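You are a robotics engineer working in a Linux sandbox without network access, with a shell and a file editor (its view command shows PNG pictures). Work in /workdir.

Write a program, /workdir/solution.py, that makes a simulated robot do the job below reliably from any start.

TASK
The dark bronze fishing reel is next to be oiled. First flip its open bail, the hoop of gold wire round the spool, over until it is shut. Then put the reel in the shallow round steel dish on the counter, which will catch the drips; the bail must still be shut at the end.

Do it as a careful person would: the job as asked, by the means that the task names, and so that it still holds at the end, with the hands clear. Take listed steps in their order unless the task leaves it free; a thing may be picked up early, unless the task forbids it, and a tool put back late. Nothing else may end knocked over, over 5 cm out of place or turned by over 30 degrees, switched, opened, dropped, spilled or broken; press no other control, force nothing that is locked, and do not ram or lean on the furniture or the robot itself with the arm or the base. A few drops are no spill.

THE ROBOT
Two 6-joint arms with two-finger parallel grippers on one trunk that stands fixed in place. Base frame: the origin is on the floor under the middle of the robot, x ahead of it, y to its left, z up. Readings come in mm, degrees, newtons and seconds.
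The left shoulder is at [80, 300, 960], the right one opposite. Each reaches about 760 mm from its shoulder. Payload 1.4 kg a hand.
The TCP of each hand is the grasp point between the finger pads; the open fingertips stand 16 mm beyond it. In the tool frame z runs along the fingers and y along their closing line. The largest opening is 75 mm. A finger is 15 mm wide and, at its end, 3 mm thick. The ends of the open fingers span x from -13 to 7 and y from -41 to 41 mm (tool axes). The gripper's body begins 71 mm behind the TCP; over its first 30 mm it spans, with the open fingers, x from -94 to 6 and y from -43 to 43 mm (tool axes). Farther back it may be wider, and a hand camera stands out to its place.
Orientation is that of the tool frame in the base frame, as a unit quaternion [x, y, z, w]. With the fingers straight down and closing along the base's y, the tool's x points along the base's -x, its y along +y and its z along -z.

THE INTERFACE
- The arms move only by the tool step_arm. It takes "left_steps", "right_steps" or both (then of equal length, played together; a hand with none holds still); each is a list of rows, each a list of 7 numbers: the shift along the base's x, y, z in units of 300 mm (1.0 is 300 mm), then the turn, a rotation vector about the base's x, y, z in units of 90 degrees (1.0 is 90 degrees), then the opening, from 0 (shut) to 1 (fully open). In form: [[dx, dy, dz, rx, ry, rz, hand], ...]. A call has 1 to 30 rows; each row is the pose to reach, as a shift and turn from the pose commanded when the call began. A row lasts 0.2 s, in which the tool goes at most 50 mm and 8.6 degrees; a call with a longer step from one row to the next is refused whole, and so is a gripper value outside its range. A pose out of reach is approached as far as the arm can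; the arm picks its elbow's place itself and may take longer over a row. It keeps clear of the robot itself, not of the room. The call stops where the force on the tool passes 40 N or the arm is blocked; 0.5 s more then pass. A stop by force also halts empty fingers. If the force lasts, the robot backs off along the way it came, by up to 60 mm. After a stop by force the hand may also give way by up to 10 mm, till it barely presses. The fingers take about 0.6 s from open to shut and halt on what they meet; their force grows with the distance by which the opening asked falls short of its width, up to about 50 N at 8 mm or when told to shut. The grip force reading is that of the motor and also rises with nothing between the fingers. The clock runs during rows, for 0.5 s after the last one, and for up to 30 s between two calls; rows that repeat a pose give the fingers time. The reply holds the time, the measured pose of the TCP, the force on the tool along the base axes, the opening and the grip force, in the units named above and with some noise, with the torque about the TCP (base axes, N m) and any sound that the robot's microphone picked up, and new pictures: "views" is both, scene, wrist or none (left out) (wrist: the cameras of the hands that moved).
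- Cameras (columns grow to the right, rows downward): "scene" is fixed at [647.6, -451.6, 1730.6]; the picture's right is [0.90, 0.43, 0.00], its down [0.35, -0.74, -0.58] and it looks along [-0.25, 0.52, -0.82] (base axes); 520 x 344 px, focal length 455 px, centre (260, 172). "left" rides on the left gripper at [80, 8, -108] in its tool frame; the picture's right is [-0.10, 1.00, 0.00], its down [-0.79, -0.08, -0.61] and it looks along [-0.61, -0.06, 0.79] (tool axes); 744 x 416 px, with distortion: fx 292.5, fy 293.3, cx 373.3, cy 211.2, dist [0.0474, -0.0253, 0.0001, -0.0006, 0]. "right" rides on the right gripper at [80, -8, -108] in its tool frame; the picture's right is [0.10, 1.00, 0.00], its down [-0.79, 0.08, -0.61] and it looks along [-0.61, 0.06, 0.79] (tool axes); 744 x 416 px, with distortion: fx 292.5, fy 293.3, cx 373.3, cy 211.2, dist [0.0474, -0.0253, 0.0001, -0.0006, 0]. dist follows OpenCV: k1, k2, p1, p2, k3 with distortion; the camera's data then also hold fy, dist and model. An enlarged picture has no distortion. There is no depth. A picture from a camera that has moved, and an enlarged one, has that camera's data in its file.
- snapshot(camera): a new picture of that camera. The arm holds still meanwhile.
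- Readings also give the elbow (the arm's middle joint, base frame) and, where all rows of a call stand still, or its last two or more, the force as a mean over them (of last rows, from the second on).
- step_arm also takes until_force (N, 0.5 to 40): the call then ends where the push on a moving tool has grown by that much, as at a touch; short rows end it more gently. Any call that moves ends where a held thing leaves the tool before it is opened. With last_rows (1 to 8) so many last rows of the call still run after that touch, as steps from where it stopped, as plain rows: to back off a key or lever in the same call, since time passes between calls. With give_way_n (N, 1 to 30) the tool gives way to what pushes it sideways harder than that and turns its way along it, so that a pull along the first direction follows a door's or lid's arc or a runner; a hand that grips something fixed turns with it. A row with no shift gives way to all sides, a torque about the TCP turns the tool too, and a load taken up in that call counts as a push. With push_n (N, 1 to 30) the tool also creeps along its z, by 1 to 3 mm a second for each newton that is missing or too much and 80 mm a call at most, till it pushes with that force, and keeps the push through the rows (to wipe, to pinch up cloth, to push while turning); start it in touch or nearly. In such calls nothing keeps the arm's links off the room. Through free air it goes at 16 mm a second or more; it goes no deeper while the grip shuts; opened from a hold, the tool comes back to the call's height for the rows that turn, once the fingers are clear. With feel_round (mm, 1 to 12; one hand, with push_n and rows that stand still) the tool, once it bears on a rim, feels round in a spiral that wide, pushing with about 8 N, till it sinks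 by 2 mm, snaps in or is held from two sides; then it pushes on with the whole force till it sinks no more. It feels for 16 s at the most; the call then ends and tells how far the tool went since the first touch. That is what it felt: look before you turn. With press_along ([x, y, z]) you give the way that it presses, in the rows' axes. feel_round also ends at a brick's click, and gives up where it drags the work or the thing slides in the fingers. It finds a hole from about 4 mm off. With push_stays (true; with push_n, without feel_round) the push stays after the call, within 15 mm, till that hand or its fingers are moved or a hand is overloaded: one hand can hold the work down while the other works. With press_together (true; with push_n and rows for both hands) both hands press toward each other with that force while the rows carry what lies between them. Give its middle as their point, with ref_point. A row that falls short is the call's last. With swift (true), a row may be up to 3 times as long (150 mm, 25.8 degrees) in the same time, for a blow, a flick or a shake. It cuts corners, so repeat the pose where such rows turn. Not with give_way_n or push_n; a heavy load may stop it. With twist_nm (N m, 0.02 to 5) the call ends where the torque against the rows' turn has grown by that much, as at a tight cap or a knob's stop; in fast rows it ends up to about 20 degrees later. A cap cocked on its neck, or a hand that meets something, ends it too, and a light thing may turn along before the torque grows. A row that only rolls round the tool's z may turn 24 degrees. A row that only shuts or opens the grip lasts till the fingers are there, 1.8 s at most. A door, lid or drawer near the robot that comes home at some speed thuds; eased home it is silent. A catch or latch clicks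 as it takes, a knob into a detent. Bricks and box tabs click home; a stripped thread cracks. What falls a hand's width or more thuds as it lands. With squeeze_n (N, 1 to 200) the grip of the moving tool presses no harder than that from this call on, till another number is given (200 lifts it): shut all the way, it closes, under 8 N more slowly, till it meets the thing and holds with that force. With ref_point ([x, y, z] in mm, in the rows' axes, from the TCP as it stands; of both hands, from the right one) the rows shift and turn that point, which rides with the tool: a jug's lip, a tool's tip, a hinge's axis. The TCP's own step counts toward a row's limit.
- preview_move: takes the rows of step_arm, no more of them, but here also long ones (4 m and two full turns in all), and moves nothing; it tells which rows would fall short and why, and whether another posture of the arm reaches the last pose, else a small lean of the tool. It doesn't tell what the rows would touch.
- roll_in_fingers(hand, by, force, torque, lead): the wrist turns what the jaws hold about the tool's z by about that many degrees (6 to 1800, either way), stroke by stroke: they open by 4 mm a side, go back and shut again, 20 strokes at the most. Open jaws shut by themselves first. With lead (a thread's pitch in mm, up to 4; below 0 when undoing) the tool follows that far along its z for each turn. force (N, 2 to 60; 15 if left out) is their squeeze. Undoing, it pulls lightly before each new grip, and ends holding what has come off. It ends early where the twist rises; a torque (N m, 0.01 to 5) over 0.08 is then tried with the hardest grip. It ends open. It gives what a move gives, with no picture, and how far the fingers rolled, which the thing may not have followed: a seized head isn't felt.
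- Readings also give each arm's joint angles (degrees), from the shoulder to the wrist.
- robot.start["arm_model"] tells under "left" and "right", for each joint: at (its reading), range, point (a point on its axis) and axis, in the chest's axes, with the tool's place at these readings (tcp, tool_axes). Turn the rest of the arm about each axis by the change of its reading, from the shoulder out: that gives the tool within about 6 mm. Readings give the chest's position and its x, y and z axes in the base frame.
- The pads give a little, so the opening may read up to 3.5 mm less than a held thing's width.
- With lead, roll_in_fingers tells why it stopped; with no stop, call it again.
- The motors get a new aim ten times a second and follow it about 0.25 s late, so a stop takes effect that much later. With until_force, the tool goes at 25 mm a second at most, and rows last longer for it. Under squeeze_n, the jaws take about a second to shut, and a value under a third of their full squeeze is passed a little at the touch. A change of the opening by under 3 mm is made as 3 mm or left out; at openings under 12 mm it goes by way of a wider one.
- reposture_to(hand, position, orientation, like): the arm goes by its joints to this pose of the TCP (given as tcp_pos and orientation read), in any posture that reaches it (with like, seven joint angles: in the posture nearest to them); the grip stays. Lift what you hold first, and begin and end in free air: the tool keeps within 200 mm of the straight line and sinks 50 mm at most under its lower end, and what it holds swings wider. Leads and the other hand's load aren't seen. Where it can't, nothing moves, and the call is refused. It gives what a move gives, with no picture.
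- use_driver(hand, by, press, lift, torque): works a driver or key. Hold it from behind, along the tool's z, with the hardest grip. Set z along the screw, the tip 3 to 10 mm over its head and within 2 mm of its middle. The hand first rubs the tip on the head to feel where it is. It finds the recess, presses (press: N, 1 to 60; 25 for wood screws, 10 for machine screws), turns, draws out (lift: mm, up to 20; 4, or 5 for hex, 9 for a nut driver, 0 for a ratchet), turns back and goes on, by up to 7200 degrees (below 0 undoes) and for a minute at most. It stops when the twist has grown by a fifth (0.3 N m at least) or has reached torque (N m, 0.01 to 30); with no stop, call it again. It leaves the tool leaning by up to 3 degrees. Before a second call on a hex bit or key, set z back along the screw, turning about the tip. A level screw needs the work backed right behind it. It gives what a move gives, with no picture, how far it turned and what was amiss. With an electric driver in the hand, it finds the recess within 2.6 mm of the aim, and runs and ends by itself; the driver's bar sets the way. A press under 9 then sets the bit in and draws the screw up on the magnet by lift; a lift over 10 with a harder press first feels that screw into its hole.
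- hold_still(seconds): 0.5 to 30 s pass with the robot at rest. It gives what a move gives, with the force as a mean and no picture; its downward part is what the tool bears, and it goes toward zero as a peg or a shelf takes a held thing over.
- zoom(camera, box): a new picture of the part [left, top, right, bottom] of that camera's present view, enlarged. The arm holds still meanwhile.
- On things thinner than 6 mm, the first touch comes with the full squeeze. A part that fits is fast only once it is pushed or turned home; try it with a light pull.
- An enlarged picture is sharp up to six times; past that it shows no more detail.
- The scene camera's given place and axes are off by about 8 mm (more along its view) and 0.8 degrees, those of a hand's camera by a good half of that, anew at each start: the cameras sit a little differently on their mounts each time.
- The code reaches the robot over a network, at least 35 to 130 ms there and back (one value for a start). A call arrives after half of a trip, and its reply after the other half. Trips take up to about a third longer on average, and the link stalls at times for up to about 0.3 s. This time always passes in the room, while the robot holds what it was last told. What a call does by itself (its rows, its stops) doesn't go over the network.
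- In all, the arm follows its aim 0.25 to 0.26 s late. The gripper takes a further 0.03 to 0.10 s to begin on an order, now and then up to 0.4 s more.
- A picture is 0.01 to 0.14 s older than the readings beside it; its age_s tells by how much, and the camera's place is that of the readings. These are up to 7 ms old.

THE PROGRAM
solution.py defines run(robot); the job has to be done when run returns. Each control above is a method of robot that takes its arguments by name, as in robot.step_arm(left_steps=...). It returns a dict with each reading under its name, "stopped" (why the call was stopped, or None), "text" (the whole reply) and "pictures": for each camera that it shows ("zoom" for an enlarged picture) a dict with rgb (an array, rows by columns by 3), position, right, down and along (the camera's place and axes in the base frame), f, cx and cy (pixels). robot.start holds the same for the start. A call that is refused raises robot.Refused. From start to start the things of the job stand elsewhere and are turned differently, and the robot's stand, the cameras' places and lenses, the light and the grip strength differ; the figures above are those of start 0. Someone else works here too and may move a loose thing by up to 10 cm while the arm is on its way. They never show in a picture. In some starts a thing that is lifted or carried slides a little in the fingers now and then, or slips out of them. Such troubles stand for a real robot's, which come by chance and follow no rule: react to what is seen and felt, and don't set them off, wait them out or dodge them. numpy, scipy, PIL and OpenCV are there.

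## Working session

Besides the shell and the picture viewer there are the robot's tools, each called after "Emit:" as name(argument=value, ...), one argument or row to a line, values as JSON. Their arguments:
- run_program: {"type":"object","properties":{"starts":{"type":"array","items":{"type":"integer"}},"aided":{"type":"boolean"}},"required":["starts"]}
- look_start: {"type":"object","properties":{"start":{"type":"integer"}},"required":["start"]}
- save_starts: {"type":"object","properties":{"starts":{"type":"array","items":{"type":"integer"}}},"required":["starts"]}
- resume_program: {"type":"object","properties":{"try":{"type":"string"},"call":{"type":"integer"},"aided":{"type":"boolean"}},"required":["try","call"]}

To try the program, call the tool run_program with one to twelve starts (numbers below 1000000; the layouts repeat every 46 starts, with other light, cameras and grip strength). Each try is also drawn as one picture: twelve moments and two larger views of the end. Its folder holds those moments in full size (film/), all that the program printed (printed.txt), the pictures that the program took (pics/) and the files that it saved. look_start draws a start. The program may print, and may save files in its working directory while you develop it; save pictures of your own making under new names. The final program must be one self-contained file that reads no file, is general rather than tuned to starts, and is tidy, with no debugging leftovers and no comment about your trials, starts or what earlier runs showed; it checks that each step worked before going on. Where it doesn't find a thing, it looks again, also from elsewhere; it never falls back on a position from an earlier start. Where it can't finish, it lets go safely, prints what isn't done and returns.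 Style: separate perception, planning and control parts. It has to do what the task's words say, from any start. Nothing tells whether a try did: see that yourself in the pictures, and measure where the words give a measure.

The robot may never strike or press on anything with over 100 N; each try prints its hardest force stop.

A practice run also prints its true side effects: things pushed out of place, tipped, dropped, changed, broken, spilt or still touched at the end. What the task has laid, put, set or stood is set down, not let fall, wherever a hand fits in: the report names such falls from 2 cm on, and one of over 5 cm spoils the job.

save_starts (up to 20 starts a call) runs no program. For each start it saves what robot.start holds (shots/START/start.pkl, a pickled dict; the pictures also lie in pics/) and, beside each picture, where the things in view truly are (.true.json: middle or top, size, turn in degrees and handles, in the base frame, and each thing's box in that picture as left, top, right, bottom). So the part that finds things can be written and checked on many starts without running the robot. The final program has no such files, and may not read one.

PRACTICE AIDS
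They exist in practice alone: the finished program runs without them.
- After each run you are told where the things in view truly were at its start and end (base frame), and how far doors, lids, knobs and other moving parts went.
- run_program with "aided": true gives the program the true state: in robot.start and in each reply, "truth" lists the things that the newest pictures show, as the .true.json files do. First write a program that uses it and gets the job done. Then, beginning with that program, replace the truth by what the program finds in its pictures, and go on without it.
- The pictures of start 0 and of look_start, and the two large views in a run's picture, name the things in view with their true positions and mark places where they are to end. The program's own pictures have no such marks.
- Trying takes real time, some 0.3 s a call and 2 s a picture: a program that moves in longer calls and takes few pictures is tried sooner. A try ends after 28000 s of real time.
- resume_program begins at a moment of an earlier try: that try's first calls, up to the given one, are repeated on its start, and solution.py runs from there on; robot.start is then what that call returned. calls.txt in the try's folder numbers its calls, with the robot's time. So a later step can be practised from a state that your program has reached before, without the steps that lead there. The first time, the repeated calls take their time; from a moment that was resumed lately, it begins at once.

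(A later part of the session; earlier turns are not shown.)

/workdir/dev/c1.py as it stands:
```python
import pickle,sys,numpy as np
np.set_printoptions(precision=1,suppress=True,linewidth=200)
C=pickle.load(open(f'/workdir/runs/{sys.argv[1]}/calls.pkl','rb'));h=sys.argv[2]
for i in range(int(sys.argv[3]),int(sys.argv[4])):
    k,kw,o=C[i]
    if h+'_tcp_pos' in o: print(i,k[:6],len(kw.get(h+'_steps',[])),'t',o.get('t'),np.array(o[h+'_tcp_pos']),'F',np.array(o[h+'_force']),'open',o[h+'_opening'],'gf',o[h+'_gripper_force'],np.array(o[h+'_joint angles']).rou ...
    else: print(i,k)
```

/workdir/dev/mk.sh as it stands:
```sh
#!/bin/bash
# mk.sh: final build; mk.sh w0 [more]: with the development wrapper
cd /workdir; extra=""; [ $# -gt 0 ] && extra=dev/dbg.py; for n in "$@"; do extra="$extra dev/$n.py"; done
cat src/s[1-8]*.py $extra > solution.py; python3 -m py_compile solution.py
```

```bash
cd /workdir; export OMP_NUM_THREADS=1; (timeout 575 python3 dev/p3.py "range(1,46,2)" "range(1)" t v) | cut -c1-170
```

```text
OK  1: 570,119,48 r0 roll100 b0  Ur(164,16 s8.2)>456,52,100 Ul(-9,11 s1.8)>446,68,121 Ul(-9,11 s3.5)>433,49,147 Lr(44,45 s4.4)
OK  3: 412,-3,102 r0 roll140 b118  Fl(79,56) Ll(15,18 s6.4)>512,-42,166 Ll(-16,23 s8.5)>509,2,120 Ll(23,49 s6.4)
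OK  5: 519,234,141 r0 roll160 b118  Fl(76,38) Ul(1,33 s4.7)>474,101,152 Lr(61,37 s6.4)
OK  7: 536,173,-1 r0 roll100 b118  Ul(157,22 s7.1)>586,110,14 Ur(157,22 s8.1)>455,62,107 Fl(15,45) Lr(64,19 s2.9)
OK  9: 553,201,113 r0 roll160 b118  Ul(1,16 s3.9)>550,99,164 Fr(28,5) Lr(61,37 s7.4)
OK  11: 473,19,-118 r0 roll160 b118  Fr(18,46) Ur(-7,34 s6.6)>484,-7,-137 Lr(20,45 s5.8)
OK  13: 597,211,-173 r0 roll119 b0  Ll(-48,22 s8.7)
OK  15: 498,124,-167 r0 roll-160 b0  Ul(8,12 s4.9)>512,105,-166 Lr(44,45 s7.2)
OK  17: 484,49,-140 r0 roll119 b118  Fr(0,54) Lr(16,21 s8.2)
OK  19: 465,135,155 r0 roll119 b118  Fl(-31,60) Ll(16,21 s7.7)
OK  21: 579,195,79 r0 roll180 b118  none none Ul(154,24 s2.2)>407,1,47 Tr(-117,32 s2.1)>399,-257,1 Tr(-107,31 s1.0)>567,148,137 Fl(-2,13) Ll(0,50 s5.3)
BAD 23: 712,98,-165 r0 roll80 b0  none none none
OK  25: 603,145,-145 r0 roll119 b118  Fl(-60,57) Lr(-47,15 s8.2)
BAD 27: 622,163,-88 r0 roll160 b0  none none none
OK  29: 525,157,-56 r0 roll180 b0  Ul(-180,24 s5.8)>422,36,-95 Tr(-97,30 s3.3)>500,-2,58 Ll(61,37 s5.2)
OK  31: 550,38,102 r0 roll119 b0  Ll(30,14 s7.2)>540,-1,146 Lr(61,37 s6.8)
OK  33: 478,72,-70 r0 roll-160 b118  Ul(-84,61 s4.3)>409,184,-29 Tl(-130,40 s5.2)>532,52,73 Fl(49,6) Ll(61,37 s5.8)
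OK  35: 573,194,-150 r0 roll80 b0  Lr(-16,21 s7.9)
OK  37: 607,179,101 r0 roll160 b0  Ul(87,20 s6.0)>585,168,119 Ul(1,33 s4.1)>608,-4,148 Lr(61,37 s7.2)
OK  39: 479,111,-156 r0 roll-160 b0  Ur(9,29 s6.6)>494,98,-137 Ll(-64,40 s6.3)
OK  41: 446,171,-25 r0 roll119 b118  Fr(-91,37) Lr(-64,19 s4.6)
OK  43: 502,65,111 r0 roll-160 b0  Ul(8,12 s7.0)>508,41,150 Ll(20,45 s6.4)
OK  45: 614,155,-68 r0 roll-160 b0  Tl(-113,20 s7.7)>614,93,-47 Lr(-74,7 s7.3)
21 of 23 steps 2.4347826086956523 setbacks 8
```

```bash
cd /workdir; dev/mk.sh w0
```

```text
(no output)
```

Emit:
run_program(
  starts=[160,165,169,171,172,174,176,177,178,181,183,161],
)

```text
start 160: the program ran to its end; ended at 457 s after 224 calls; force stops 0; side effects: none; picture: runs/025_start160/film.png
truly, at the start (base frame, mm): bronze reel bail middle [671.0, 65.0, 987.0], turned to 118.0 degrees (shut 0.0, open 118.0); bronze reel middle [685.0, 136.0, 949.0], turned 123.0 degrees; parts dish middle [637.0, -170.0, 911.0], turned -90.0 degrees; bronze reel rotor middle [661.0, 105.0, 960.0], turned to -1.9 degrees (shut 0.0, open 360.0); bronze reel crank middle [673.0, 85.0, 917.0], turned to -0.4 degrees (shut 0.0, open 360.0); bronze reel spool middle [674.0, 95.0, 980.0], turned 123.0 degrees; bronze reel drag knob middle [688.0, 82.0, 1002.0], turned 123.0 degrees; bronze reel grip middle [703.0, 39.0, 917.0], turned to 2.0 degrees (shut 0.0, open 360.0)
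truly, at the end (base frame, mm): bronze reel bail middle [613.0, -164.0, 1005.0], turned to -0.0 degrees (shut 0.0, open 118.0); bronze reel middle [654.0, -189.0, 950.0], turned 32.0 degrees; parts dish middle [638.0, -170.0, 911.0], turned -90.0 degrees; bronze reel drag knob middle [599.0, -199.0, 1002.0], turned 32.0 degrees
truly, parts that move: bronze reel bail turns from 0 (shut) to 118 (open) degrees: 118 at the start, -0 to 118 on the way, -0 at the end; bronze reel rotor turns from 0 (shut) to 360 (open) degrees: -1.9 at the start, -3.7 to 14.5 on the way, 11 at the end; bronze reel crank turns from 0 (shut) to 360 (open) degrees: -0.4 at the start, -0.7 to 2.8 on the way, 2.1 at the end; bronze reel grip turns from 0 (shut) to 360 (open) degrees: 2 at the start, -0.2 to 31.3 on the way, 30.5 at the end; bronze reel anti-reverse switch turns from -22 (shut) to 22 (open) degrees: -22 at the start, -22 to -22 on the way, -22 at the end; medium silver reel rotor turns from 0 (shut) to 360 (open) degrees: -0 at the start, -0 to -0 on the way, -0 at the end; small silver reel rotor turns from 0 (shut) to 360 (open) degrees: -0 at the start, -0 to -0 on the way, -0 at the end; small silver reel crank turns from 0 (shut) to 360 (open) degrees: -0 at the start, -0 to -0 on the way, -0 at the end
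Done: the bail is shut and the reel lies in the dish.
Tl(179,17) Sr(-97,25) Sl(-116,20) Sl(-116,20) Fr(-23,13) Lr(-71,24) calls 224 t 456 cpu 168 fails 0

start 165: the program ran to its end; ended at 314 s after 152 calls; force stops 0; side effects: none; picture: runs/025_start165/film.png
truly, at the start (base frame, mm): bronze reel bail middle [696.0, 130.0, 987.0], turned to 118.0 degrees (shut 0.0, open 118.0); bronze reel middle [709.0, 202.0, 949.0], turned 124.0 degrees; parts dish middle [676.0, -205.0, 911.0], turned -126.0 degrees; bronze reel rotor middle [686.0, 170.0, 960.0], turned to -1.7 degrees (shut 0.0, open 360.0); bronze reel crank middle [698.0, 151.0, 917.0], turned to -0.3 degrees (shut 0.0, open 360.0); bronze reel spool middle [698.0, 160.0, 980.0], turned 124.0 degrees; bronze reel drag knob middle [713.0, 148.0, 1002.0], turned 124.0 degrees; bronze reel grip middle [729.0, 106.0, 917.0], turned to 1.9 degrees (shut 0.0, open 360.0)
truly, at the end (base frame, mm): bronze reel bail middle [654.0, -214.0, 1005.0], turned to -0.0 degrees (shut 0.0, open 118.0); bronze reel middle [702.0, -228.0, 951.0], turned 49.0 degrees; parts dish middle [680.0, -215.0, 911.0], turned -125.0 degrees
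truly, parts that move: bronze reel bail turns from 0 (shut) to 118 (open) degrees: 118 at the start, -0 to 118 on the way, -0 at the end; bronze reel rotor turns from 0 (shut) to 360 (open) degrees: -1.7 at the start, -2.7 to 6 on the way, 5.4 at the end; bronze reel crank turns from 0 (shut) to 360 (open) degrees: -0.3 at the start, -0.5 to 1.2 on the way, 1 at the end; bronze reel grip turns from 0 (shut) to 360 (open) degrees: 1.9 at the start, 1.9 to 28.2 on the way, 24.4 at the end; small silver reel rotor turns from 0 (shut) to 360 (open) degrees: -0 at the start, -0 to -0 on the way, -0 at the end; small silver reel bail turns from 0 (shut) to 118 (open) degrees: -0 at the start, -0 to -0 on the way, -0 at the end; bronze reel anti-reverse switch turns from -22 (shut) to 22 (open) degrees: -22 at the start, -22 to -22 on the way, -22 at the end; small silver reel crank turns from 0 (shut) to 360 (open) degrees: -0 at the start, -0 to -0 on the way, -0 at the end
Done: the bail is shut and the reel lies in the dish.
Tl(179,17) Sr(-97,25) Fr(-18,18) Lr(-64,40) calls 152 t 314 cpu 117 fails 4

start 169: the program ran to its end; ended at 178 s after 71 calls; force stops 0; side effects: none; picture: runs/025_start169/film.png
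truly, at the start (base frame, mm): bronze reel bail middle [645.0, 44.0, 987.0], turned to 118.0 degrees (shut 0.0, open 118.0); bronze reel middle [572.0, 49.0, 949.0], turned -140.0 degrees; parts dish middle [576.0, -201.0, 911.0], turned 21.0 degrees; bronze reel drag knob middle [625.0, 58.0, 1002.0], turned -140.0 degrees; bronze reel spool middle [615.0, 43.0, 980.0], turned -140.0 degrees; bronze reel rotor middle [606.0, 29.0, 960.0], turned to -1.4 degrees (shut 0.0, open 360.0); bronze reel crank middle [624.0, 43.0, 917.0], turned to -0.3 degrees (shut 0.0, open 360.0); bronze reel grip middle [666.0, 79.0, 917.0], turned to 4.0 degrees (shut 0.0, open 360.0); bronze reel anti-reverse switch middle [613.0, -2.0, 944.0], turned to -22.0 degrees (shut -22.0, open 22.0)
truly, at the end (base frame, mm): bronze reel bail middle [595.0, -174.0, 1003.0], turned to -0.0 degrees (shut 0.0, open 118.0); bronze reel middle [551.0, -207.0, 951.0], turned -79.0 degrees; parts dish middle [576.0, -201.0, 911.0], turned 21.0 degrees; bronze reel drag knob middle [563.0, -154.0, 1003.0], turned -79.0 degrees; bronze reel spool middle [573.0, -170.0, 982.0], turned -79.0 degrees; bronze reel rotor middle [583.0, -185.0, 963.0], turned to -3.4 degrees (shut 0.0, open 360.0)
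truly, parts that move: bronze reel bail turns from 0 (shut) to 118 (open) degrees: 118 at the start, -0 to 118 on the way, -0 at the end; bronze reel rotor turns from 0 (shut) to 360 (open) degrees: -1.4 at the start, -3.5 to -1.4 on the way, -3.4 at the end; bronze reel crank turns from 0 (shut) to 360 (open) degrees: -0.3 at the start, -0.7 to -0.3 on the way, -0.7 at the end; bronze reel grip turns from 0 (shut) to 360 (open) degrees: 4 at the start, 4 to 8.5 on the way, 7.2 at the end; bronze reel anti-reverse switch turns from -22 (shut) to 22 (open) degrees: -22 at the start, -22 to -22 on the way, -22 at the end; small silver reel rotor turns from 0 (shut) to 360 (open) degrees: -0 at the start, -0 to -0 on the way, -0 at the end; small silver reel bail turns from 0 (shut) to 118 (open) degrees: -0 at the start, -0 to -0 on the way, -0 at the end; small silver reel crank turns from 0 (shut) to 360 (open) degrees: -0 at the start, -0 to -0 on the way, -0 at the end
Done: the bail is shut and the reel lies in the dish.
Fl(60,7) Ll(61,15) calls 71 t 176 cpu 75 fails 0

start 171: the program ran to its end; ended at 169 s after 86 calls; force stops 0; side effects: none; picture: runs/025_start171/film.png
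truly, at the start (base frame, mm): bronze reel bail middle [504.0, 52.0, 986.0], turned to 118.0 degrees (shut 0.0, open 118.0); bronze reel middle [568.0, 86.0, 949.0], turned 73.0 degrees; parts dish middle [486.0, -120.0, 911.0], turned 33.0 degrees; bronze reel anti-reverse switch middle [506.0, 108.0, 944.0], turned to -22.0 degrees (shut -22.0, open 22.0); bronze reel rotor middle [529.0, 85.0, 960.0], turned to -2.8 degrees (shut 0.0, open 360.0); bronze reel spool middle [529.0, 69.0, 980.0], turned 73.0 degrees; bronze reel drag knob middle [528.0, 50.0, 1002.0], turned 73.0 degrees; bronze reel crank middle [521.0, 63.0, 917.0], turned to -0.5 degrees (shut 0.0, open 360.0); bronze reel grip middle [505.0, 11.0, 917.0], turned to 1.9 degrees (shut 0.0, open 360.0)
truly, at the end (base frame, mm): bronze reel bail middle [366.0, -106.0, 1003.0], turned to -0.0 degrees (shut 0.0, open 118.0); bronze reel middle [419.0, -91.0, 951.0], turned 81.0 degrees; parts dish middle [392.0, -91.0, 911.0], turned 33.0 degrees; bronze reel drag knob middle [389.0, -136.0, 1003.0], turned 81.0 degrees; bronze reel spool middle [385.0, -117.0, 982.0], turned 81.0 degrees; bronze reel grip middle [369.0, -175.0, 917.0], turned to 5.6 degrees (shut 0.0, open 360.0); bronze reel rotor middle [381.0, -100.0, 963.0], turned to -3.1 degrees (shut 0.0, open 360.0); bronze reel crank middle [375.0, -121.0, 920.0], turned to -0.6 degrees (shut 0.0, open 360.0); bronze reel anti-reverse switch middle [354.0, -81.0, 950.0], turned to -22.0 degrees (shut -22.0, open 22.0)
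truly, parts that move: bronze reel bail turns from 0 (shut) to 118 (open) degrees: 118 at the start, -0 to 118 on the way, -0 at the end; bronze reel anti-reverse switch turns from -22 (shut) to 22 (open) degrees: -22 at the start, -22 to -22 on the way, -22 at the end; bronze reel rotor turns from 0 (shut) to 360 (open) degrees: -2.8 at the start, -3.5 to -2.8 on the way, -3.1 at the end; bronze reel crank turns from 0 (shut) to 360 (open) degrees: -0.5 at the start, -0.7 to -0.5 on the way, -0.6 at the end; bronze reel grip turns from 0 (shut) to 360 (open) degrees: 1.9 at the start, 1.9 to 6 on the way, 5.6 at the end; medium silver reel rotor turns from 0 (shut) to 360 (open) degrees: -0 at the start, -0 to -0 on the way, -0 at the end; medium silver reel bail turns from 0 (shut) to 118 (open) degrees: -0 at the start, -0 to -0 on the way, -0 at the end; large silver reel bail turns from 0 (shut) to 118 (open) degrees: -0 at the start, -0 to -0 on the way, -0 at the end
Setback: the dish is not where it was
Done: the bail is shut and the reel lies in the dish.
Fr(-14,17) Lr(-64,40) calls 86 t 168 cpu 69 fails 6

start 172: the program ran to its end; ended at 168 s after 81 calls; force stops 0; side effects: none; picture: runs/025_start172/film.png
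truly, at the start (base frame, mm): bronze reel bail middle [504.0, -14.0, 987.0], turned to 118.0 degrees (shut 0.0, open 118.0); bronze reel middle [575.0, -1.0, 949.0], turned 55.0 degrees; parts dish middle [504.0, -324.0, 911.0], turned 170.0 degrees; bronze reel anti-reverse switch middle [523.0, 38.0, 944.0], turned to -22.0 degrees (shut -22.0, open 22.0); bronze reel rotor middle [537.0, 10.0, 960.0], turned to -1.7 degrees (shut 0.0, open 360.0); bronze reel spool middle [532.0, -6.0, 980.0], turned 55.0 degrees; bronze reel drag knob middle [526.0, -23.0, 1002.0], turned 55.0 degrees; bronze reel crank middle [523.0, -8.0, 917.0], turned to -0.3 degrees (shut 0.0, open 360.0); bronze reel grip middle [492.0, -53.0, 917.0], turned to 1.9 degrees (shut 0.0, open 360.0)
truly, at the end (base frame, mm): bronze reel bail middle [517.0, -341.0, 1003.0], turned to -0.0 degrees (shut 0.0, open 118.0); bronze reel middle [569.0, -356.0, 951.0], turned 50.0 degrees; parts dish middle [552.0, -344.0, 911.0], turned 171.0 degrees; bronze reel drag knob middle [521.0, -379.0, 1004.0], turned 50.0 degrees; bronze reel spool middle [527.0, -361.0, 982.0], turned 50.0 degrees; bronze reel grip middle [483.0, -404.0, 918.0], turned to 3.7 degrees (shut 0.0, open 360.0); bronze reel rotor middle [532.0, -344.0, 963.0], turned to -3.4 degrees (shut 0.0, open 360.0); bronze reel anti-reverse switch middle [519.0, -315.0, 949.0], turned to -22.0 degrees (shut -22.0, open 22.0); bronze reel crank middle [516.0, -360.0, 920.0], turned to -0.7 degrees (shut 0.0, open 360.0)
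truly, parts that move: bronze reel bail turns from 0 (shut) to 118 (open) degrees: 118 at the start, -0 to 118 on the way, -0 at the end; bronze reel anti-reverse switch turns from -22 (shut) to 22 (open) degrees: -22 at the start, -22 to -22 on the way, -22 at the end; bronze reel rotor turns from 0 (shut) to 360 (open) degrees: -1.7 at the start, -3.5 to -1.7 on the way, -3.4 at the end; bronze reel crank turns from 0 (shut) to 360 (open) degrees: -0.3 at the start, -0.7 to -0.3 on the way, -0.7 at the end; bronze reel grip turns from 0 (shut) to 360 (open) degrees: 1.9 at the start, 1.9 to 3.7 on the way, 3.7 at the end; small silver reel rotor turns from 0 (shut) to 360 (open) degrees: -0 at the start, -0 to -0 on the way, -0 at the end; medium silver reel rotor turns from 0 (shut) to 360 (open) degrees: -0 at the start, -0 to -0 on the way, -0 at the end; medium silver reel crank turns from 0 (shut) to 360 (open) degrees: -0 at the start, -0 to -0 on the way, -0 at the end
Done: the bail is shut and the reel lies in the dish.
Fr(-5,10) Lr(-64,40) calls 81 t 167 cpu 72 fails 9

start 174: the program ran to its end; ended at 143 s after 71 calls; force stops 0; side effects: none; picture: runs/025_start174/film.png
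truly, at the start (base frame, mm): bronze reel bail middle [581.0, 71.0, 987.0], turned to 118.0 degrees (shut 0.0, open 118.0); bronze reel middle [518.0, 35.0, 949.0], turned -105.0 degrees; parts dish middle [501.0, -190.0, 911.0], turned 12.0 degrees; bronze reel grip middle [578.0, 113.0, 917.0], turned to 1.9 degrees (shut 0.0, open 360.0); bronze reel crank middle [564.0, 59.0, 917.0], turned to -0.3 degrees (shut 0.0, open 360.0); bronze reel drag knob middle [556.0, 72.0, 1002.0], turned -105.0 degrees; bronze reel spool middle [557.0, 54.0, 980.0], turned -105.0 degrees; bronze reel rotor middle [557.0, 38.0, 960.0], turned to -1.7 degrees (shut 0.0, open 360.0)
truly, at the end (base frame, mm): bronze reel bail middle [527.0, -181.0, 1003.0], turned to -0.0 degrees (shut 0.0, open 118.0); bronze reel middle [473.0, -187.0, 951.0], turned -109.0 degrees; parts dish middle [501.0, -190.0, 911.0], turned 12.0 degrees; bronze reel drag knob middle [510.0, -147.0, 1003.0], turned -109.0 degrees; bronze reel spool middle [511.0, -167.0, 982.0], turned -109.0 degrees; bronze reel rotor middle [512.0, -184.0, 963.0], turned to -3.3 degrees (shut 0.0, open 360.0); bronze reel anti-reverse switch middle [536.0, -207.0, 950.0], turned to -22.0 degrees (shut -22.0, open 22.0)
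truly, parts that move: bronze reel bail turns from 0 (shut) to 118 (open) degrees: 118 at the start, -0 to 118 on the way, -0 at the end; bronze reel grip turns from 0 (shut) to 360 (open) degrees: 1.9 at the start, 1.9 to 7 on the way, 7 at the end; bronze reel crank turns from 0 (shut) to 360 (open) degrees: -0.3 at the start, -0.7 to -0.3 on the way, -0.6 at the end; bronze reel rotor turns from 0 (shut) to 360 (open) degrees: -1.7 at the start, -3.5 to -1.7 on the way, -3.3 at the end; small silver reel rotor turns from 0 (shut) to 360 (open) degrees: -0 at the start, -0 to -0 on the way, -0 at the end; small silver reel crank turns from 0 (shut) to 360 (open) degrees: -0 at the start, -0 to -0 on the way, -0 at the end; small silver reel grip turns from 0 (shut) to 360 (open) degrees: 0 at the start, 0 to 0 on the way, 0 at the end; small silver reel bail turns from 0 (shut) to 118 (open) degrees: -0 at the start, -0 to -0 on the way, -0 at the end
Done: the bail is shut and the reel lies in the dish.
Fl(28,5) Ll(61,37) calls 71 t 142 cpu 51 fails 0

start 176: the program ran to its end; ended at 151 s after 72 calls; force stops 0; side effects: none; picture: runs/025_start176/film.png
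truly, at the start (base frame, mm): bronze reel bail middle [545.0, -40.0, 987.0], turned to 118.0 degrees (shut 0.0, open 118.0); bronze reel middle [611.0, -11.0, 949.0], turned 68.0 degrees; parts dish middle [480.0, -188.0, 911.0], turned -116.0 degrees; bronze reel anti-reverse switch middle [551.0, 15.0, 944.0], turned to -22.0 degrees (shut -22.0, open 22.0); bronze reel rotor middle [572.0, -9.0, 960.0], turned to -1.8 degrees (shut 0.0, open 360.0); bronze reel spool middle [570.0, -25.0, 980.0], turned 68.0 degrees; bronze reel drag knob middle [569.0, -44.0, 1002.0], turned 68.0 degrees; bronze reel crank middle [562.0, -30.0, 917.0], turned to -0.3 degrees (shut 0.0, open 360.0)
truly, at the end (base frame, mm): bronze reel bail middle [449.0, -193.0, 1003.0], turned to -0.0 degrees (shut 0.0, open 118.0); bronze reel middle [503.0, -198.0, 951.0], turned 60.0 degrees; parts dish middle [481.0, -188.0, 911.0], turned -116.0 degrees; bronze reel drag knob middle [459.0, -230.0, 1003.0], turned 60.0 degrees; bronze reel spool middle [462.0, -210.0, 982.0], turned 60.0 degrees; bronze reel grip middle [426.0, -259.0, 917.0], turned to 5.2 degrees (shut 0.0, open 360.0); bronze reel rotor middle [465.0, -193.0, 963.0], turned to -3.4 degrees (shut 0.0, open 360.0); bronze reel crank middle [451.0, -210.0, 920.0], turned to -0.7 degrees (shut 0.0, open 360.0); bronze reel anti-reverse switch middle [446.0, -166.0, 950.0], turned to -22.0 degrees (shut -22.0, open 22.0)
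truly, parts that move: bronze reel bail turns from 0 (shut) to 118 (open) degrees: 118 at the start, -0 to 118 on the way, -0 at the end; bronze reel anti-reverse switch turns from -22 (shut) to 22 (open) degrees: -22 at the start, -22 to -22 on the way, -22 at the end; bronze reel rotor turns from 0 (shut) to 360 (open) degrees: -1.8 at the start, -3.5 to -1.8 on the way, -3.4 at the end; bronze reel crank turns from 0 (shut) to 360 (open) degrees: -0.3 at the start, -0.7 to -0.3 on the way, -0.7 at the end; bronze reel grip turns from 0 (shut) to 360 (open) degrees: 1.9 at the start, 1.9 to 5.2 on the way, 5.2 at the end; large silver reel bail turns from 0 (shut) to 118 (open) degrees: -0 at the start, -0 to -0 on the way, -0 at the end; medium silver reel rotor turns from 0 (shut) to 360 (open) degrees: -0 at the start, -0 to -0 on the way, -0 at the end; medium silver reel crank turns from 0 (shut) to 360 (open) degrees: -0 at the start, -0 to -0 on the way, -0 at the end
Done: the bail is shut and the reel lies in the dish.
Fr(-14,17) Lr(-64,40) calls 72 t 150 cpu 63 fails 1

start 177: the program ran to its end; ended at 152 s after 69 calls; force stops 0; side effects: none; picture: runs/025_start177/film.png
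truly, at the start (base frame, mm): bronze reel bail middle [542.0, 157.0, 986.0], turned to 118.0 degrees (shut 0.0, open 118.0); bronze reel middle [512.0, 91.0, 949.0], turned -70.0 degrees; parts dish middle [481.0, -72.0, 911.0], turned -91.0 degrees; bronze reel grip middle [516.0, 189.0, 917.0], turned to 1.9 degrees (shut 0.0, open 360.0); bronze reel drag knob middle [522.0, 144.0, 1002.0], turned -70.0 degrees; bronze reel spool middle [533.0, 129.0, 980.0], turned -70.0 degrees; bronze reel crank middle [536.0, 138.0, 917.0], turned to -0.5 degrees (shut 0.0, open 360.0); bronze reel rotor middle [542.0, 116.0, 960.0], turned to -2.8 degrees (shut 0.0, open 360.0)
truly, at the end (base frame, mm): bronze reel bail middle [495.0, -47.0, 1003.0], turned to -0.0 degrees (shut 0.0, open 118.0); bronze reel middle [451.0, -80.0, 951.0], turned -79.0 degrees; parts dish middle [481.0, -72.0, 911.0], turned -91.0 degrees
truly, parts that move: bronze reel bail turns from 0 (shut) to 118 (open) degrees: 118 at the start, -0 to 118 on the way, -0 at the end; bronze reel grip turns from 0 (shut) to 360 (open) degrees: 1.9 at the start, 1.9 to 2.3 on the way, 2.3 at the end; bronze reel crank turns from 0 (shut) to 360 (open) degrees: -0.5 at the start, -0.7 to -0.5 on the way, -0.7 at the end; bronze reel rotor turns from 0 (shut) to 360 (open) degrees: -2.8 at the start, -3.5 to -2.8 on the way, -3.5 at the end; small silver reel rotor turns from 0 (shut) to 360 (open) degrees: -0 at the start, -0 to -0 on the way, -0 at the end; small silver reel crank turns from 0 (shut) to 360 (open) degrees: -0 at the start, -0 to -0 on the way, -0 at the end; small silver reel grip turns from 0 (shut) to 360 (open) degrees: 0 at the start, 0 to 0 on the way, 0 at the end; small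 silver reel bail turns from 0 (shut) to 118 (open) degrees: -0 at the start, -0 to -0 on the way, -0 at the end
Done: the bail is shut and the reel lies in the dish.
Fl(-2,13) Ll(23,49) calls 69 t 151 cpu 61 fails 0

start 178: the program ran to its end; ended at 156 s after 72 calls; force stops 0; side effects: none; picture: runs/025_start178/film.png
truly, at the start (base frame, mm): bronze reel bail middle [377.0, 117.0, 987.0], turned to 118.0 degrees (shut 0.0, open 118.0); bronze reel middle [445.0, 91.0, 949.0], turned 23.0 degrees; parts dish middle [565.0, -145.0, 911.0], turned 174.0 degrees; bronze reel spool middle [406.0, 109.0, 980.0], turned 23.0 degrees; bronze reel drag knob middle [392.0, 97.0, 1002.0], turned 23.0 degrees; bronze reel rotor middle [419.0, 119.0, 960.0], turned to -1.7 degrees (shut 0.0, open 360.0); bronze reel crank middle [397.0, 111.0, 917.0], turned to -0.3 degrees (shut 0.0, open 360.0); bronze reel grip middle [347.0, 89.0, 917.0], turned to 1.9 degrees (shut 0.0, open 360.0)
truly, at the end (base frame, mm): bronze reel bail middle [540.0, -124.0, 1003.0], turned to -0.0 degrees (shut 0.0, open 118.0); bronze reel middle [564.0, -173.0, 951.0], turned 1.0 degrees; parts dish middle [564.0, -145.0, 911.0], turned 174.0 degrees; bronze reel drag knob middle [515.0, -152.0, 1004.0], turned 1.0 degrees; bronze reel spool middle [533.0, -144.0, 982.0], turned 1.0 degrees; bronze reel grip middle [472.0, -140.0, 918.0], turned to 3.4 degrees (shut 0.0, open 360.0)
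truly, parts that move: bronze reel bail turns from 0 (shut) to 118 (open) degrees: 118 at the start, -0 to 118 on the way, -0 at the end; bronze reel rotor turns from 0 (shut) to 360 (open) degrees: -1.7 at the start, -3.5 to -1.7 on the way, -3.3 at the end; bronze reel crank turns from 0 (shut) to 360 (open) degrees: -0.3 at the start, -0.7 to -0.3 on the way, -0.6 at the end; bronze reel grip turns from 0 (shut) to 360 (open) degrees: 1.9 at the start, 1.9 to 3.4 on the way, 3.4 at the end; medium silver reel rotor turns from 0 (shut) to 360 (open) degrees: -0 at the start, -0 to -0 on the way, -0 at the end; large silver reel bail turns from 0 (shut) to 118 (open) degrees: -0 at the start, -0 to -0 on the way, -0 at the end; large silver reel rotor turns from 0 (shut) to 360 (open) degrees: 0 at the start, 0 to 0 on the way, 0 at the end; small silver reel rotor turns from 0 (shut) to 360 (open) degrees: -0 at the start, -0 to -0 on the way, -0 at the end
Done: the bail is shut and the reel lies in the dish.
Fr(-2,13) Lr(-21,46) calls 72 t 155 cpu 56 fails 0

start 181: the program ran to its end; ended at 163 s after 75 calls; force stops 0; side effects: none; picture: runs/025_start181/film.png
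truly, at the start (base frame, mm): bronze reel bail middle [594.0, 64.0, 986.0], turned to 118.0 degrees (shut 0.0, open 118.0); bronze reel middle [526.0, 87.0, 949.0], turned -155.0 degrees; parts dish middle [436.0, -127.0, 911.0], turned -161.0 degrees; bronze reel rotor middle [553.0, 59.0, 960.0], turned to -2.8 degrees (shut 0.0, open 360.0); bronze reel spool middle [565.0, 70.0, 980.0], turned -155.0 degrees; bronze reel drag knob middle [579.0, 82.0, 1002.0], turned -155.0 degrees
truly, at the end (base frame, mm): bronze reel bail middle [461.0, -139.0, 1004.0], turned to -0.0 degrees (shut 0.0, open 118.0); bronze reel middle [422.0, -101.0, 951.0], turned -160.0 degrees; parts dish middle [436.0, -127.0, 911.0], turned -161.0 degrees; bronze reel anti-reverse switch middle [446.0, -162.0, 950.0], turned to -22.0 degrees (shut -22.0, open 22.0); bronze reel rotor middle [449.0, -129.0, 963.0], turned to -1.4 degrees (shut 0.0, open 360.0); bronze reel spool middle [462.0, -117.0, 982.0], turned -160.0 degrees; bronze reel drag knob middle [476.0, -104.0, 1003.0], turned -160.0 degrees
truly, parts that move: bronze reel bail turns from 0 (shut) to 118 (open) degrees: 118 at the start, -0 to 118 on the way, -0 at the end; bronze reel rotor turns from 0 (shut) to 360 (open) degrees: -2.8 at the start, -3.5 to -1.4 on the way, -1.4 at the end; small silver reel rotor turns from 0 (shut) to 360 (open) degrees: -0 at the start, -0 to -0 on the way, -0 at the end; medium silver reel rotor turns from 0 (shut) to 360 (open) degrees: -0 at the start, -0 to -0 on the way, -0 at the end; bronze reel crank turns from 0 (shut) to 360 (open) degrees: -0.5 at the start, -0.7 to -0.3 on the way, -0.3 at the end; bronze reel grip turns from 0 (shut) to 360 (open) degrees: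 1.6 at the start, 1.6 to 17.5 on the way, 16.4 at the end; bronze reel anti-reverse switch turns from -22 (shut) to 22 (open) degrees: -22 at the start, -22 to -22 on the way, -22 at the end; small silver reel crank turns from 0 (shut) to 360 (open) degrees: -0 at the start, -0 to -0 on the way, -0 at the end
Done: the bail is shut and the reel lies in the dish.
Fl(61,17) Ll(67,21) calls 75 t 162 cpu 61 fails 0

start 183: the program ran to its end; ended at 188 s after 86 calls; force stops 0; side effects: none; picture: runs/025_start183/film.png
truly, at the start (base frame, mm): bronze reel bail middle [589.0, 135.0, 987.0], turned to 118.0 degrees (shut 0.0, open 118.0); bronze reel middle [658.0, 158.0, 949.0], turned 63.0 degrees; parts dish middle [696.0, -87.0, 911.0], turned 113.0 degrees; bronze reel crank middle [608.0, 143.0, 917.0], turned to -0.3 degrees (shut 0.0, open 360.0); bronze reel rotor middle [619.0, 163.0, 960.0], turned to -1.7 degrees (shut 0.0, open 360.0); bronze reel grip middle [583.0, 94.0, 917.0], turned to 1.9 degrees (shut 0.0, open 360.0); bronze reel spool middle [616.0, 147.0, 980.0], turned 63.0 degrees; bronze reel drag knob middle [613.0, 129.0, 1002.0], turned 63.0 degrees
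truly, at the end (base frame, mm): bronze reel bail middle [661.0, -98.0, 1003.0], turned to -0.0 degrees (shut 0.0, open 118.0); bronze reel middle [716.0, -93.0, 951.0], turned 70.0 degrees; parts dish middle [695.0, -88.0, 911.0], turned 113.0 degrees
truly, parts that move: bronze reel bail turns from 0 (shut) to 118 (open) degrees: 118 at the start, -0 to 118 on the way, -0 at the end; bronze reel crank turns from 0 (shut) to 360 (open) degrees: -0.3 at the start, -0.7 to -0.3 on the way, -0.7 at the end; bronze reel rotor turns from 0 (shut) to 360 (open) degrees: -1.7 at the start, -3.6 to -1.7 on the way, -3.6 at the end; bronze reel grip turns from 0 (shut) to 360 (open) degrees: 1.9 at the start, 1.9 to 3.7 on the way, 3.7 at the end; bronze reel anti-reverse switch turns from -22 (shut) to 22 (open) degrees: -22 at the start, -22 to -22 on the way, -22 at the end; medium silver reel rotor turns from 0 (shut) to 360 (open) degrees: -0 at the start, -0 to -0 on the way, -0 at the end; small silver reel rotor turns from 0 (shut) to 360 (open) degrees: -0 at the start, -0 to -0 on the way, -0 at the end; large silver reel bail turns from 0 (shut) to 118 (open) degrees: -0 at the start, -0 to -0 on the way, -0 at the end
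Done: the bail is shut and the reel lies in the dish.
Fr(-40,11) Lr(-64,18) calls 86 t 187 cpu 68 fails 0

start 161: the program ran to its end; ended at 236 s after 113 calls; force stops 0; side effects: none; picture: runs/025_start161/film.png
truly, at the start (base frame, mm): bronze reel bail middle [812.0, 107.0, 987.0], turned to 118.0 degrees (shut 0.0, open 118.0); bronze reel middle [742.0, 126.0, 949.0], turned -150.0 degrees; parts dish middle [538.0, -22.0, 911.0], turned -125.0 degrees; bronze reel rotor middle [771.0, 100.0, 960.0], turned to -1.1 degrees (shut 0.0, open 360.0); bronze reel crank middle [792.0, 111.0, 917.0], turned to -0.2 degrees (shut 0.0, open 360.0); bronze reel spool middle [783.0, 112.0, 980.0], turned -150.0 degrees; bronze reel drag knob middle [796.0, 126.0, 1002.0], turned -150.0 degrees
truly, at the end (base frame, mm): bronze reel bail middle [558.0, -24.0, 1004.0], turned to -0.0 degrees (shut 0.0, open 118.0); bronze reel middle [508.0, -12.0, 950.0], turned -130.0 degrees; parts dish middle [532.0, -27.0, 911.0], turned -124.0 degrees
truly, parts that move: bronze reel bail turns from 0 (shut) to 118 (open) degrees: 118 at the start, -0 to 118 on the way, -0 at the end; bronze reel rotor turns from 0 (shut) to 360 (open) degrees: -1.1 at the start, -3.6 to 2 on the way, 2 at the end; bronze reel crank turns from 0 (shut) to 360 (open) degrees: -0.2 at the start, -0.7 to 0.4 on the way, 0.4 at the end; bronze reel grip turns from 0 (shut) to 360 (open) degrees: 3.7 at the start, 3.3 to 11.5 on the way, 9.8 at the end; small silver reel rotor turns from 0 (shut) to 360 (open) degrees: -0 at the start, -0 to -0 on the way, -0 at the end; bronze reel anti-reverse switch turns from -22 (shut) to 22 (open) degrees: -22 at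 the start, -22 to -22 on the way, -22 at the end; small silver reel bail turns from 0 (shut) to 118 (open) degrees: -0 at the start, -0 to -0 on the way, -0 at the end; medium silver reel rotor turns from 0 (shut) to 360 (open) degrees: -0 at the start, -0 to -0 on the way, -0 at the end
Done: the bail is shut and the reel lies in the dish.
Tl(147,17) Fl(49,6) Ll(67,21) calls 113 t 235 cpu 81 fails 0
```

```bash
cd /workdir; for s in 171 172; do echo "== $s"; cut -c1-120 runs/025_start$s/notes.txt | tail -n +9; done; echo == 165; cut -c1-120 runs/025_start165/notes.txt | grep -B2 -A2 -E "FAIL|set_down"
```

```text
== 171
   #3 c15 right reel 0.58 1147 ok bail 118 0 d [ 0.   0.1 -0.2 -2.5 -3.5  0.1] 
c15 t59 flip Fr(-14,17)
   #4 c18 right right 0.85 240 ok  d  
   #5 c19 right reel 0.62 1282 ok bail 118 0 d [-0.4 -0.4  0.4  0.1 -4.5 -0.2] 
c28 t80 back_out 
c30 t83 survey 
   #6 c34 scene reel 0.68 1157 ok bail 0 0 d [ 0.1  0.4 -0.3  0.2  0.4 -0.1] 
   #7 c35 scene dish 0.59 709 ok  d [-0.  -0.   0.  -0.3  0.5  0. ] 
c35 t91 choose_step 
c35 t91 inspect right dish
   #8 c38 right dish 0.05 692 FAIL  d [0. 0. 0. 0. 0. 0.] 
c38 t100 find right dish
   #9 c39 right dish 0.26 305 FAIL  d [0. 0. 0. 0. 0. 0.] 
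   #10 c41 right dish 0.14 521 FAIL  d [0. 0. 0. 0. 0. 0.] 
   #11 c42 scene dish 0.02 700 FAIL  d [0. 0. 0. 0. 0. 0.] 
SETBACK the dish is not where it was
c42 t100 survey 
   #12 c45 scene reel 0.68 1154 ok bail 0 0 d [ 0.   0.  -0.   0.  -0.  -0.1] 
   #13 c46 scene dish 0.02 709 FAIL  d [0. 0. 0. 0. 0. 0.] 
c46 t108 find scene dish
   #14 c47 scene dish 0.57 370 ok  d [ -0.   -0.    0.  -88.4  25.3  -0. ] 
c47 t108 choose_step 
c47 t108 inspect right dish
   #15 c50 right dish 0.49 695 ok  d [ 0.1 -0.  -0.  -5.8  1.5  0.2] 
c50 t118 inspect right reel
   #16 c53 right reel 0.64 910 ok bail 0 0 d [-0.1 -0.1  0.5  0.6  1.3  0.8] 
c53 t122 pick_up Lr(-64,40)
   #17 c56 right reel 0.61 1034 ok bail 0 0 d [-0.1 -0.1  0.2  0.2 -2.1 -0. ] 
c65 t138 deliver 
   #18 c67 right reel 0.61 963 ok bail 0 0 d [-0.2 -0.2  0.   0.6 -0.5  0.4] 
   #19 c70 right dish 0.24 151 FAIL  d [0. 0. 0. 0. 0. 0.] 
   #20 c71 scene dish 0.55 458 ok  d [-0.   0.1 -0.   0.6  0.  -0. ] 
   #21 c73 right reel 0.63 957 ok bail 0 0 d [-0.1 -0.2 -0.   0.2 -0.5 -0. ] 
c73 t150 set_down (array([ 375.1, -102.4,  961. ]), array([  0.1,   0.1,   0.4,   0.4,   1.9, -34.3]))
c80 t159 back_out 
c82 t162 survey 
   #22 c85 scene reel 0.71 1121 ok bail 0 0 d [ 0.6  0.6 -1.1  3.1  1.8 -0.2] 
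   #23 c86 scene dish 0.55 396 ok  d [-0.   0.  -0.   1.5  0.7  0. ] 
== 172
   #3 c15 right reel 0.58 1022 ok bail 118 0 d [ 0.3  0.   0.   4.5 -0.7  0.1] 
c15 t63 flip Fr(-5,10)
   #4 c18 right right 0.85 249 ok  d  
   #5 c19 right reel 0.63 1267 ok bail 118 0 d [-0.3 -0.1  0.5 -2.7 -3.5 -0.1] 
c23 t80 back_out 
c25 t84 survey 
   #6 c29 scene reel 0.62 968 ok bail 0 0 d [-0.1  0.1 -0.1  0.1  0.8 -0.1] 
   #7 c30 scene dish 0.68 695 ok  d [-0.  -0.  -0.  -0.3  0.1 -0. ] 
c30 t92 choose_step 
c30 t92 inspect right dish
   #8 c33 right dish 0.10 685 FAIL  d [0. 0. 0. 0. 0. 0.] 
c33 t100 find right dish
   #9 c34 right dish 0.52 645 ok  d [  0.1   0.1   0.   40.9 -16.9   0.2] 
c34 t100 inspect right reel
   #10 c37 right reel 0.61 1083 ok bail 0 0 d [ 0.  -0.1  0.2  0.1  1.4 -0.1] 
c37 t107 pick_up Lr(-64,40)
   #11 c40 right reel 0.59 1035 ok bail 0 0 d [ 0.  -0.   0.1 -0.   0.2 -0. ] 
c46 t120 deliver 
   #12 c48 right reel 0.60 976 ok bail 0 0 d [-0.3 -0.2 -0.1  1.4 -2.8  0.5] 
   #13 c52 right dish 0.22 146 FAIL  d [0. 0. 0. 0. 0. 0.] 
   #14 c53 scene dish 0.00 8 FAIL  d [0. 0. 0. 0. 0. 0.] 
c53 t133 find right dish
   #15 c54 right dish 0.07 513 FAIL  d [0. 0. 0. 0. 0. 0.] 
   #16 c56 scene dish 0.00 8 FAIL  d [0. 0. 0. 0. 0. 0.] 
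c56 t133 find scene dish
   #17 c57 scene dish 0.13 182 FAIL  d [0. 0. 0. 0. 0. 0.] 
   #18 c59 scene dish 0.16 509 FAIL  d [0. 0. 0. 0. 0. 0.] 
   #19 c60 scene dish 0.12 680 FAIL  d [0. 0. 0. 0. 0. 0.] 
   #20 c61 scene dish 0.17 528 FAIL  d [0. 0. 0. 0. 0. 0.] 
   #21 c64 left left 0.88 252 ok  d  
   #22 c65 left dish 0.41 337 ok  d [-0.1 -0.   0.  -0.4  2.1 -0. ] 
   #23 c69 right reel 0.59 988 ok bail 0 0 d [-0.5 -0.3 -0.4  0.4 -0.5 -0.1] 
c69 t151 set_down (array([ 521., -344.,  961.]), array([  0.7,   0.4,   0.3,  -0.5,   1.8, -34.2]))
c75 t160 back_out 
c77 t163 survey 
   #24 c80 scene reel 0.57 1084 ok bail 0 0 d [-0.8  0.1 -0.8  2.8  3.6 -1.2] 
   #25 c81 scene dish 0.57 501 ok  d [-0.  -0.   0.   3.8  1.3 -0. ] 
== 165
   #5 c28 left reel 0.47 810 ok  d [ 1.2 -0.1  0.2 -0.1 -2.3  0.7] 
   #6 c32 left reel 0.51 795 ok  d [-0.   0.2  0.1 -0.1 -0.3  0.2] 
c32 t96 set_down (array([613.4,  50. , 957. ]), array([ -0. ,  -1.4,   0. ,  -0.3,  -0.2, -26.1]))
c39 t106 back_out 
c41 t109 survey 
--
   #13 c63 right reel 0.51 622 ok  d [-1.5  2.5  2.8 -0.3  0.4 -1. ] 
   #14 c67 right reel 0.49 614 ok  d [-0.2  0.1  0.4  0.1  0.2 -0.1] 
c67 t160 set_down (array([613.4, -50. , 957. ]), array([ -0. ,   0.2,  -1.2,   1. ,  -1.8, -36.3]))
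c76 t173 back_out 
c78 t177 survey 
--
c125 t279 deliver 
   #27 c127 right reel 0.60 955 ok bail 0 6 d [-0.8 -0.4 -0.1  1.1 -1.8 -0.1] 
   #28 c130 right dish 0.08 143 FAIL  d [0. 0. 0. 0. 0. 0.] 
   #29 c131 scene dish 0.16 401 FAIL  d [0. 0. 0. 0. 0. 0.] 
c131 t288 find right dish
   #30 c132 right dish 0.48 170 FAIL  d [0. 0. 0. 0. 0. 0.] 
   #31 c134 scene dish 0.16 401 FAIL  d [0. 0. 0. 0. 0. 0.] 
c134 t288 find scene dish
   #32 c135 scene dish 0.51 399 ok  d [ -0.    0.    0.    3.6 -10.8   0. ] 
   #34 c137 right reel 0.57 909 ok bail 0 6 d [-0.4 -0.4 -0.2  0.4 -0.3  0. ] 
c137 t292 set_down (array([ 656. , -215.6,  961. ]), array([  0.5,   0.8,   0.2,   3.2,  -9.4, -36.4]))
c146 t304 back_out 
c148 t308 survey 
```

```bash
cd /workdir; export OMP_NUM_THREADS=1; python3 dev/c1.py 025_start165 right 117 147 | cut -c1-150; cut -c1-120 runs/025_start161/notes.txt | tail -14; python3 dev/c1.py 025_start161 left 90 110 | cut -c1-150
```

```text
117 step_a 1 t 270.1 [ 586.4  -77.  1018.8] F [-4.1 -0.9 -1.4] open 74.8 gf 0.1 [22. 27.  0. 79. 22. 98. 60.] []
118 step_a 1 t 270.9 [ 585.3  -77.9 1018.1] F [-8.9 -1.9 -3.8] open 74.8 gf 0.0 [21. 27.  0. 79. 22. 98. 60.] []
119 step_a 4 t 272.3 [ 603.6  -74.4 1003.9] F [-6.4 -2.5 -0.2] open 74.8 gf 0.0 [21. 31.  0. 76. 21. 98. 60.] []
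120 step_a 1 t 273.1 [ 606.6  -73.2 1005.6] F [1.2 0.7 1.4] open 74.8 gf 0.0 [21. 32.  0. 75. 20. 98. 60.] []
121 step_a 1 t 273.9 [ 606.9  -73.1 1005.7] F [ 0.5 -0.3  0.9] open 74.8 gf 0.0 [21. 32.  0. 75. 20. 98. 60.] []
122 step_a 1 t 274.7 [ 606.6  -73.3 1005.6] F [2.4 1.5 2.5] open 74.8 gf 0.0 [21. 32.  0. 75. 20. 98. 60.] []
123 step_a 2 t 276.4 [ 605.9  -73.5 1004.6] F [-3.1 -1.2 -0.3] open 57.4 gf 49.8 [21. 32.  0. 75. 21. 98. 60.] []
124 step_a 2 t 277.5 [ 606.4  -73.5 1007.1] F [-1.1 -0.6 -3.9] open 57.4 gf 50.2 [21. 32.  0. 75. 21. 97. 60.] []
125 step_a 3 t 278.8 [ 606.   -73.4 1041.4] F [-8.  -2.5 -7.9] open 57.3 gf 49.3 [21. 32.  0. 67. 28. 98. 60.] []
126 hold_s 0 t 279.8 [ 606.   -73.5 1041.7] F [-3.7 -1.8 -5.8] open 57.3 gf 49.6 [21. 32.  0. 67. 28. 98. 60.] []
127 zoom
128 step_a 19 t 286.7 [ 640.4 -230.  1042.1] F [ 2.5  0.3 -3.8] open 57.1 gf 49.6 [ 2. 32.  0. 66. 30. 84. 53.] []
129 hold_s 0 t 287.8 [ 640.4 -229.8 1041.9] F [-4.7  0.7 -5.3] open 57.1 gf 49.1 [ 2. 32.  0. 66. 30. 84. 53.] []
130 zoom
131 zoom
132 zoom
133 snapshot
134 zoom
135 zoom
136 hold_s 0 t 291.9 [ 640.5 -229.9 1041.9] F [-4.2  0.6 -5.7] open 57.1 gf 49.8 [ 2. 32.  0. 66. 30. 84. 53.] []
137 zoom
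138 step_a 1 t 295.3 [ 643.4 -241.  1040.5] F [-2.4  1.4 -4.2] open 57.1 gf 49.3 [ 0. 34.  0. 64. 31. 83. 53.] []
139 step_a 4 t 296.8 [ 644.1 -239.6 1013.5] F [-9.7  0.7 -6.4] open 57.1 gf 49.2 [ 0. 34.  0. 69. 26. 82. 53.] []
140 step_a 1 t 297.6 [ 643.9 -239.5 1013.9] F [-4.3  0.2 -5. ] open 57.1 gf 49.7 [ 0. 34.  0. 69. 26. 82. 52.] []
141 step_a 1 t 298.4 [ 644.  -239.  1014.5] F [-4.4  0.1 -6.3] open 57.1 gf 49.6 [ 0. 34.  0. 69. 26. 82. 52.] []
142 step_a 1 t 299.2 [ 644.5 -239.2 1015.2] F [ 4.7 -0.1 -2.9] open 57.1 gf 49.3 [ 0. 34.  0. 69. 26. 82. 52.] []
143 step_a 2 t 300.2 [ 646.9 -239.  1008.3] F [ 9.9 -0.6 -0.5] open 57.1 gf 49.4 [ 0. 34.  0. 72. 22. 82. 53.] []
144 step_a 7 t 302.2 [ 646.6 -238.8 1005.8] F [2.9 0.9 0.7] open 57.1 gf 49.1 [ 0. 34.  0. 72. 22. 82. 53.] []
145 step_a 1 t 303.1 [ 646.5 -238.4 1005.7] F [-2.8  0.5 -0.3] open 57.1 gf 49.5 [ 0. 34.  0. 72. 22. 82. 53.] []
146 step_a 2 t 304.2 [ 646.4 -238.2 1005.7] F [-0.7 -0.3 -0.9] open 75.0 gf 0.0 [ 0. 34.  0. 72. 22. 82. 53.] []
   #14 c76 left dish 0.55 666 ok  d [-0.1  0.  -0.  -6.8 -2.3 -0.2] 
c76 t180 inspect left reel
   #15 c79 left reel 0.62 1033 ok bail 0 0 d [ 0.   0.3 -0.2 -1.   2.1  1. ] 
c79 t185 pick_up Ll(67,21)
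   #16 c82 left reel 0.69 816 ok bail 0 0 d [ 0.1  0.1  0.   0.2  0.6 -0.1] 
c91 t202 deliver 
   #17 c93 left reel 0.57 693 ok bail 0 0 d [ 0.3 -0.1 -0.9 -0.5 -1.3  0.8] 
   #18 c96 scene dish 0.48 320 ok  d [-0.   0.   0.   0.3  0.3 -0. ] 
   #19 c98 left reel 0.60 691 ok bail 0 0 d [ 0.   0.  -0.2 -0.4 -0.2  0. ] 
c98 t214 set_down (array([542.2, -30.2, 961. ]), array([ -0.7,  -0.5,   0. ,   0.9,   0.8, -29.8]))
c107 t226 back_out 
c109 t230 survey 
   #20 c112 scene reel 0.56 1173 ok bail 0 0 d [-1.5 -1.2 -0.7 -3.1  1.3  0.7] 
   #21 c113 scene dish 0.55 367 ok  d [-0.   0.   0.  -0.   0.2 -0. ] 
90 step_a 1 t 200.9 [676.  178.3 997.1] F [-11.2   0.7  -6.2] open 56.2 gf 57.8 [ 2. 42.  0. 70.  1. 59. 27.] []
91 step_a 3 t 202.2 [ 677.6  178.5 1022.5] F [-8.5  0.4 -7.3] open 56.2 gf 57.9 [ 2. 42.  0. 65.  7. 59. 27.] []
92 hold_s 0 t 203.3 [ 677.6  178.4 1022.9] F [-2.1 -0.1 -6.6] open 56.2 gf 58.3 [ 2. 42.  0. 65.  7. 59. 27.] []
93 zoom
94 step_a 25 t 211.3 [ 550.4   -4.2 1028.2] F [ 5.6 -2.2 -3.9] open 56.2 gf 57.9 [ 25.  23.   0.  98. -15.  76.  38.] []
95 hold_s 0 t 212.4 [ 550.2   -4.6 1027.9] F [ 6.1 -2.7 -3.7] open 56.2 gf 57.7 [ 25.  23.   0.  98. -15.  76.  38.] []
96 zoom
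97 hold_s 0 t 214.0 [ 550.1   -4.6 1027.8] F [ 6.3 -2.5 -4. ] open 56.2 gf 57.9 [ 25.  23.   0.  98. -15.  76.  38.] []
98 zoom
99 step_a 1 t 217.2 [ 551.    -3.8 1030. ] F [ 6.6 -2.3 -4.2] open 56.2 gf 58.3 [ 25.  23.   0.  99. -16.  76.  38.] []
100 step_a 3 t 218.5 [ 549.5   -2.8 1019.3] F [-1.4  0.5 -1.4] open 56.2 gf 57.6 [ 25.  23.   0. 101. -20.  76.  38.] []
101 step_a 2 t 219.5 [ 550.    -3.9 1008.7] F [ 0.1 -0.5 -2. ] open 56.2 gf 57.9 [ 25.  24.   0. 102. -20.  75.  38.] []
102 step_a 1 t 220.3 [ 550.1   -4.1 1007.9] F [-3.4  1.6 -3.4] open 56.2 gf 57.3 [ 25.  25.   0. 102. -20.  75.  38.] []
103 step_a 1 t 221.1 [ 551.2   -4.1 1009. ] F [-2.5  1.6 -3.6] open 56.2 gf 57.7 [ 25.  25.   0. 102. -20.  76.  38.] []
104 step_a 2 t 222.2 [ 551.7   -3.4 1004.2] F [-0.5  0.3 -0.3] open 56.2 gf 57.5 [ 25.  25.   0. 102. -22.  76.  38.] []
105 step_a 6 t 224.1 [ 550.    -3.6 1000.6] F [1.6 0.2 0.8] open 56.2 gf 57.9 [ 25.  25.   0. 103. -22.  76.  38.] []
106 step_a 1 t 224.9 [ 549.6   -4.1 1000.8] F [ 1.9 -0.4 -0.2] open 56.2 gf 58.0 [ 25.  25.   0. 103. -22.  76.  38.] []
107 step_a 2 t 226.2 [ 549.7   -3.9 1000.6] F [-0.8 -0.4 -0.8] open 75.0 gf 0.0 [ 25.  25.   0. 103. -22.  76.  38.] []
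108 step_a 2 t 227.2 [ 549.8   -3.9 1000.6] F [ 0.6 -0.1 -0.1] open 75.0 gf 0.1 [ 25.  25.   0. 103. -22.  76.  38.] []
109 step_a 8 t 229.6 [ 511.7   32.1 1014.2] F [ 2.  -3.4 -1.5] open 75.0 gf 0.2 [ 23.  14.   0. 114. -22.  74.  38.] []
```

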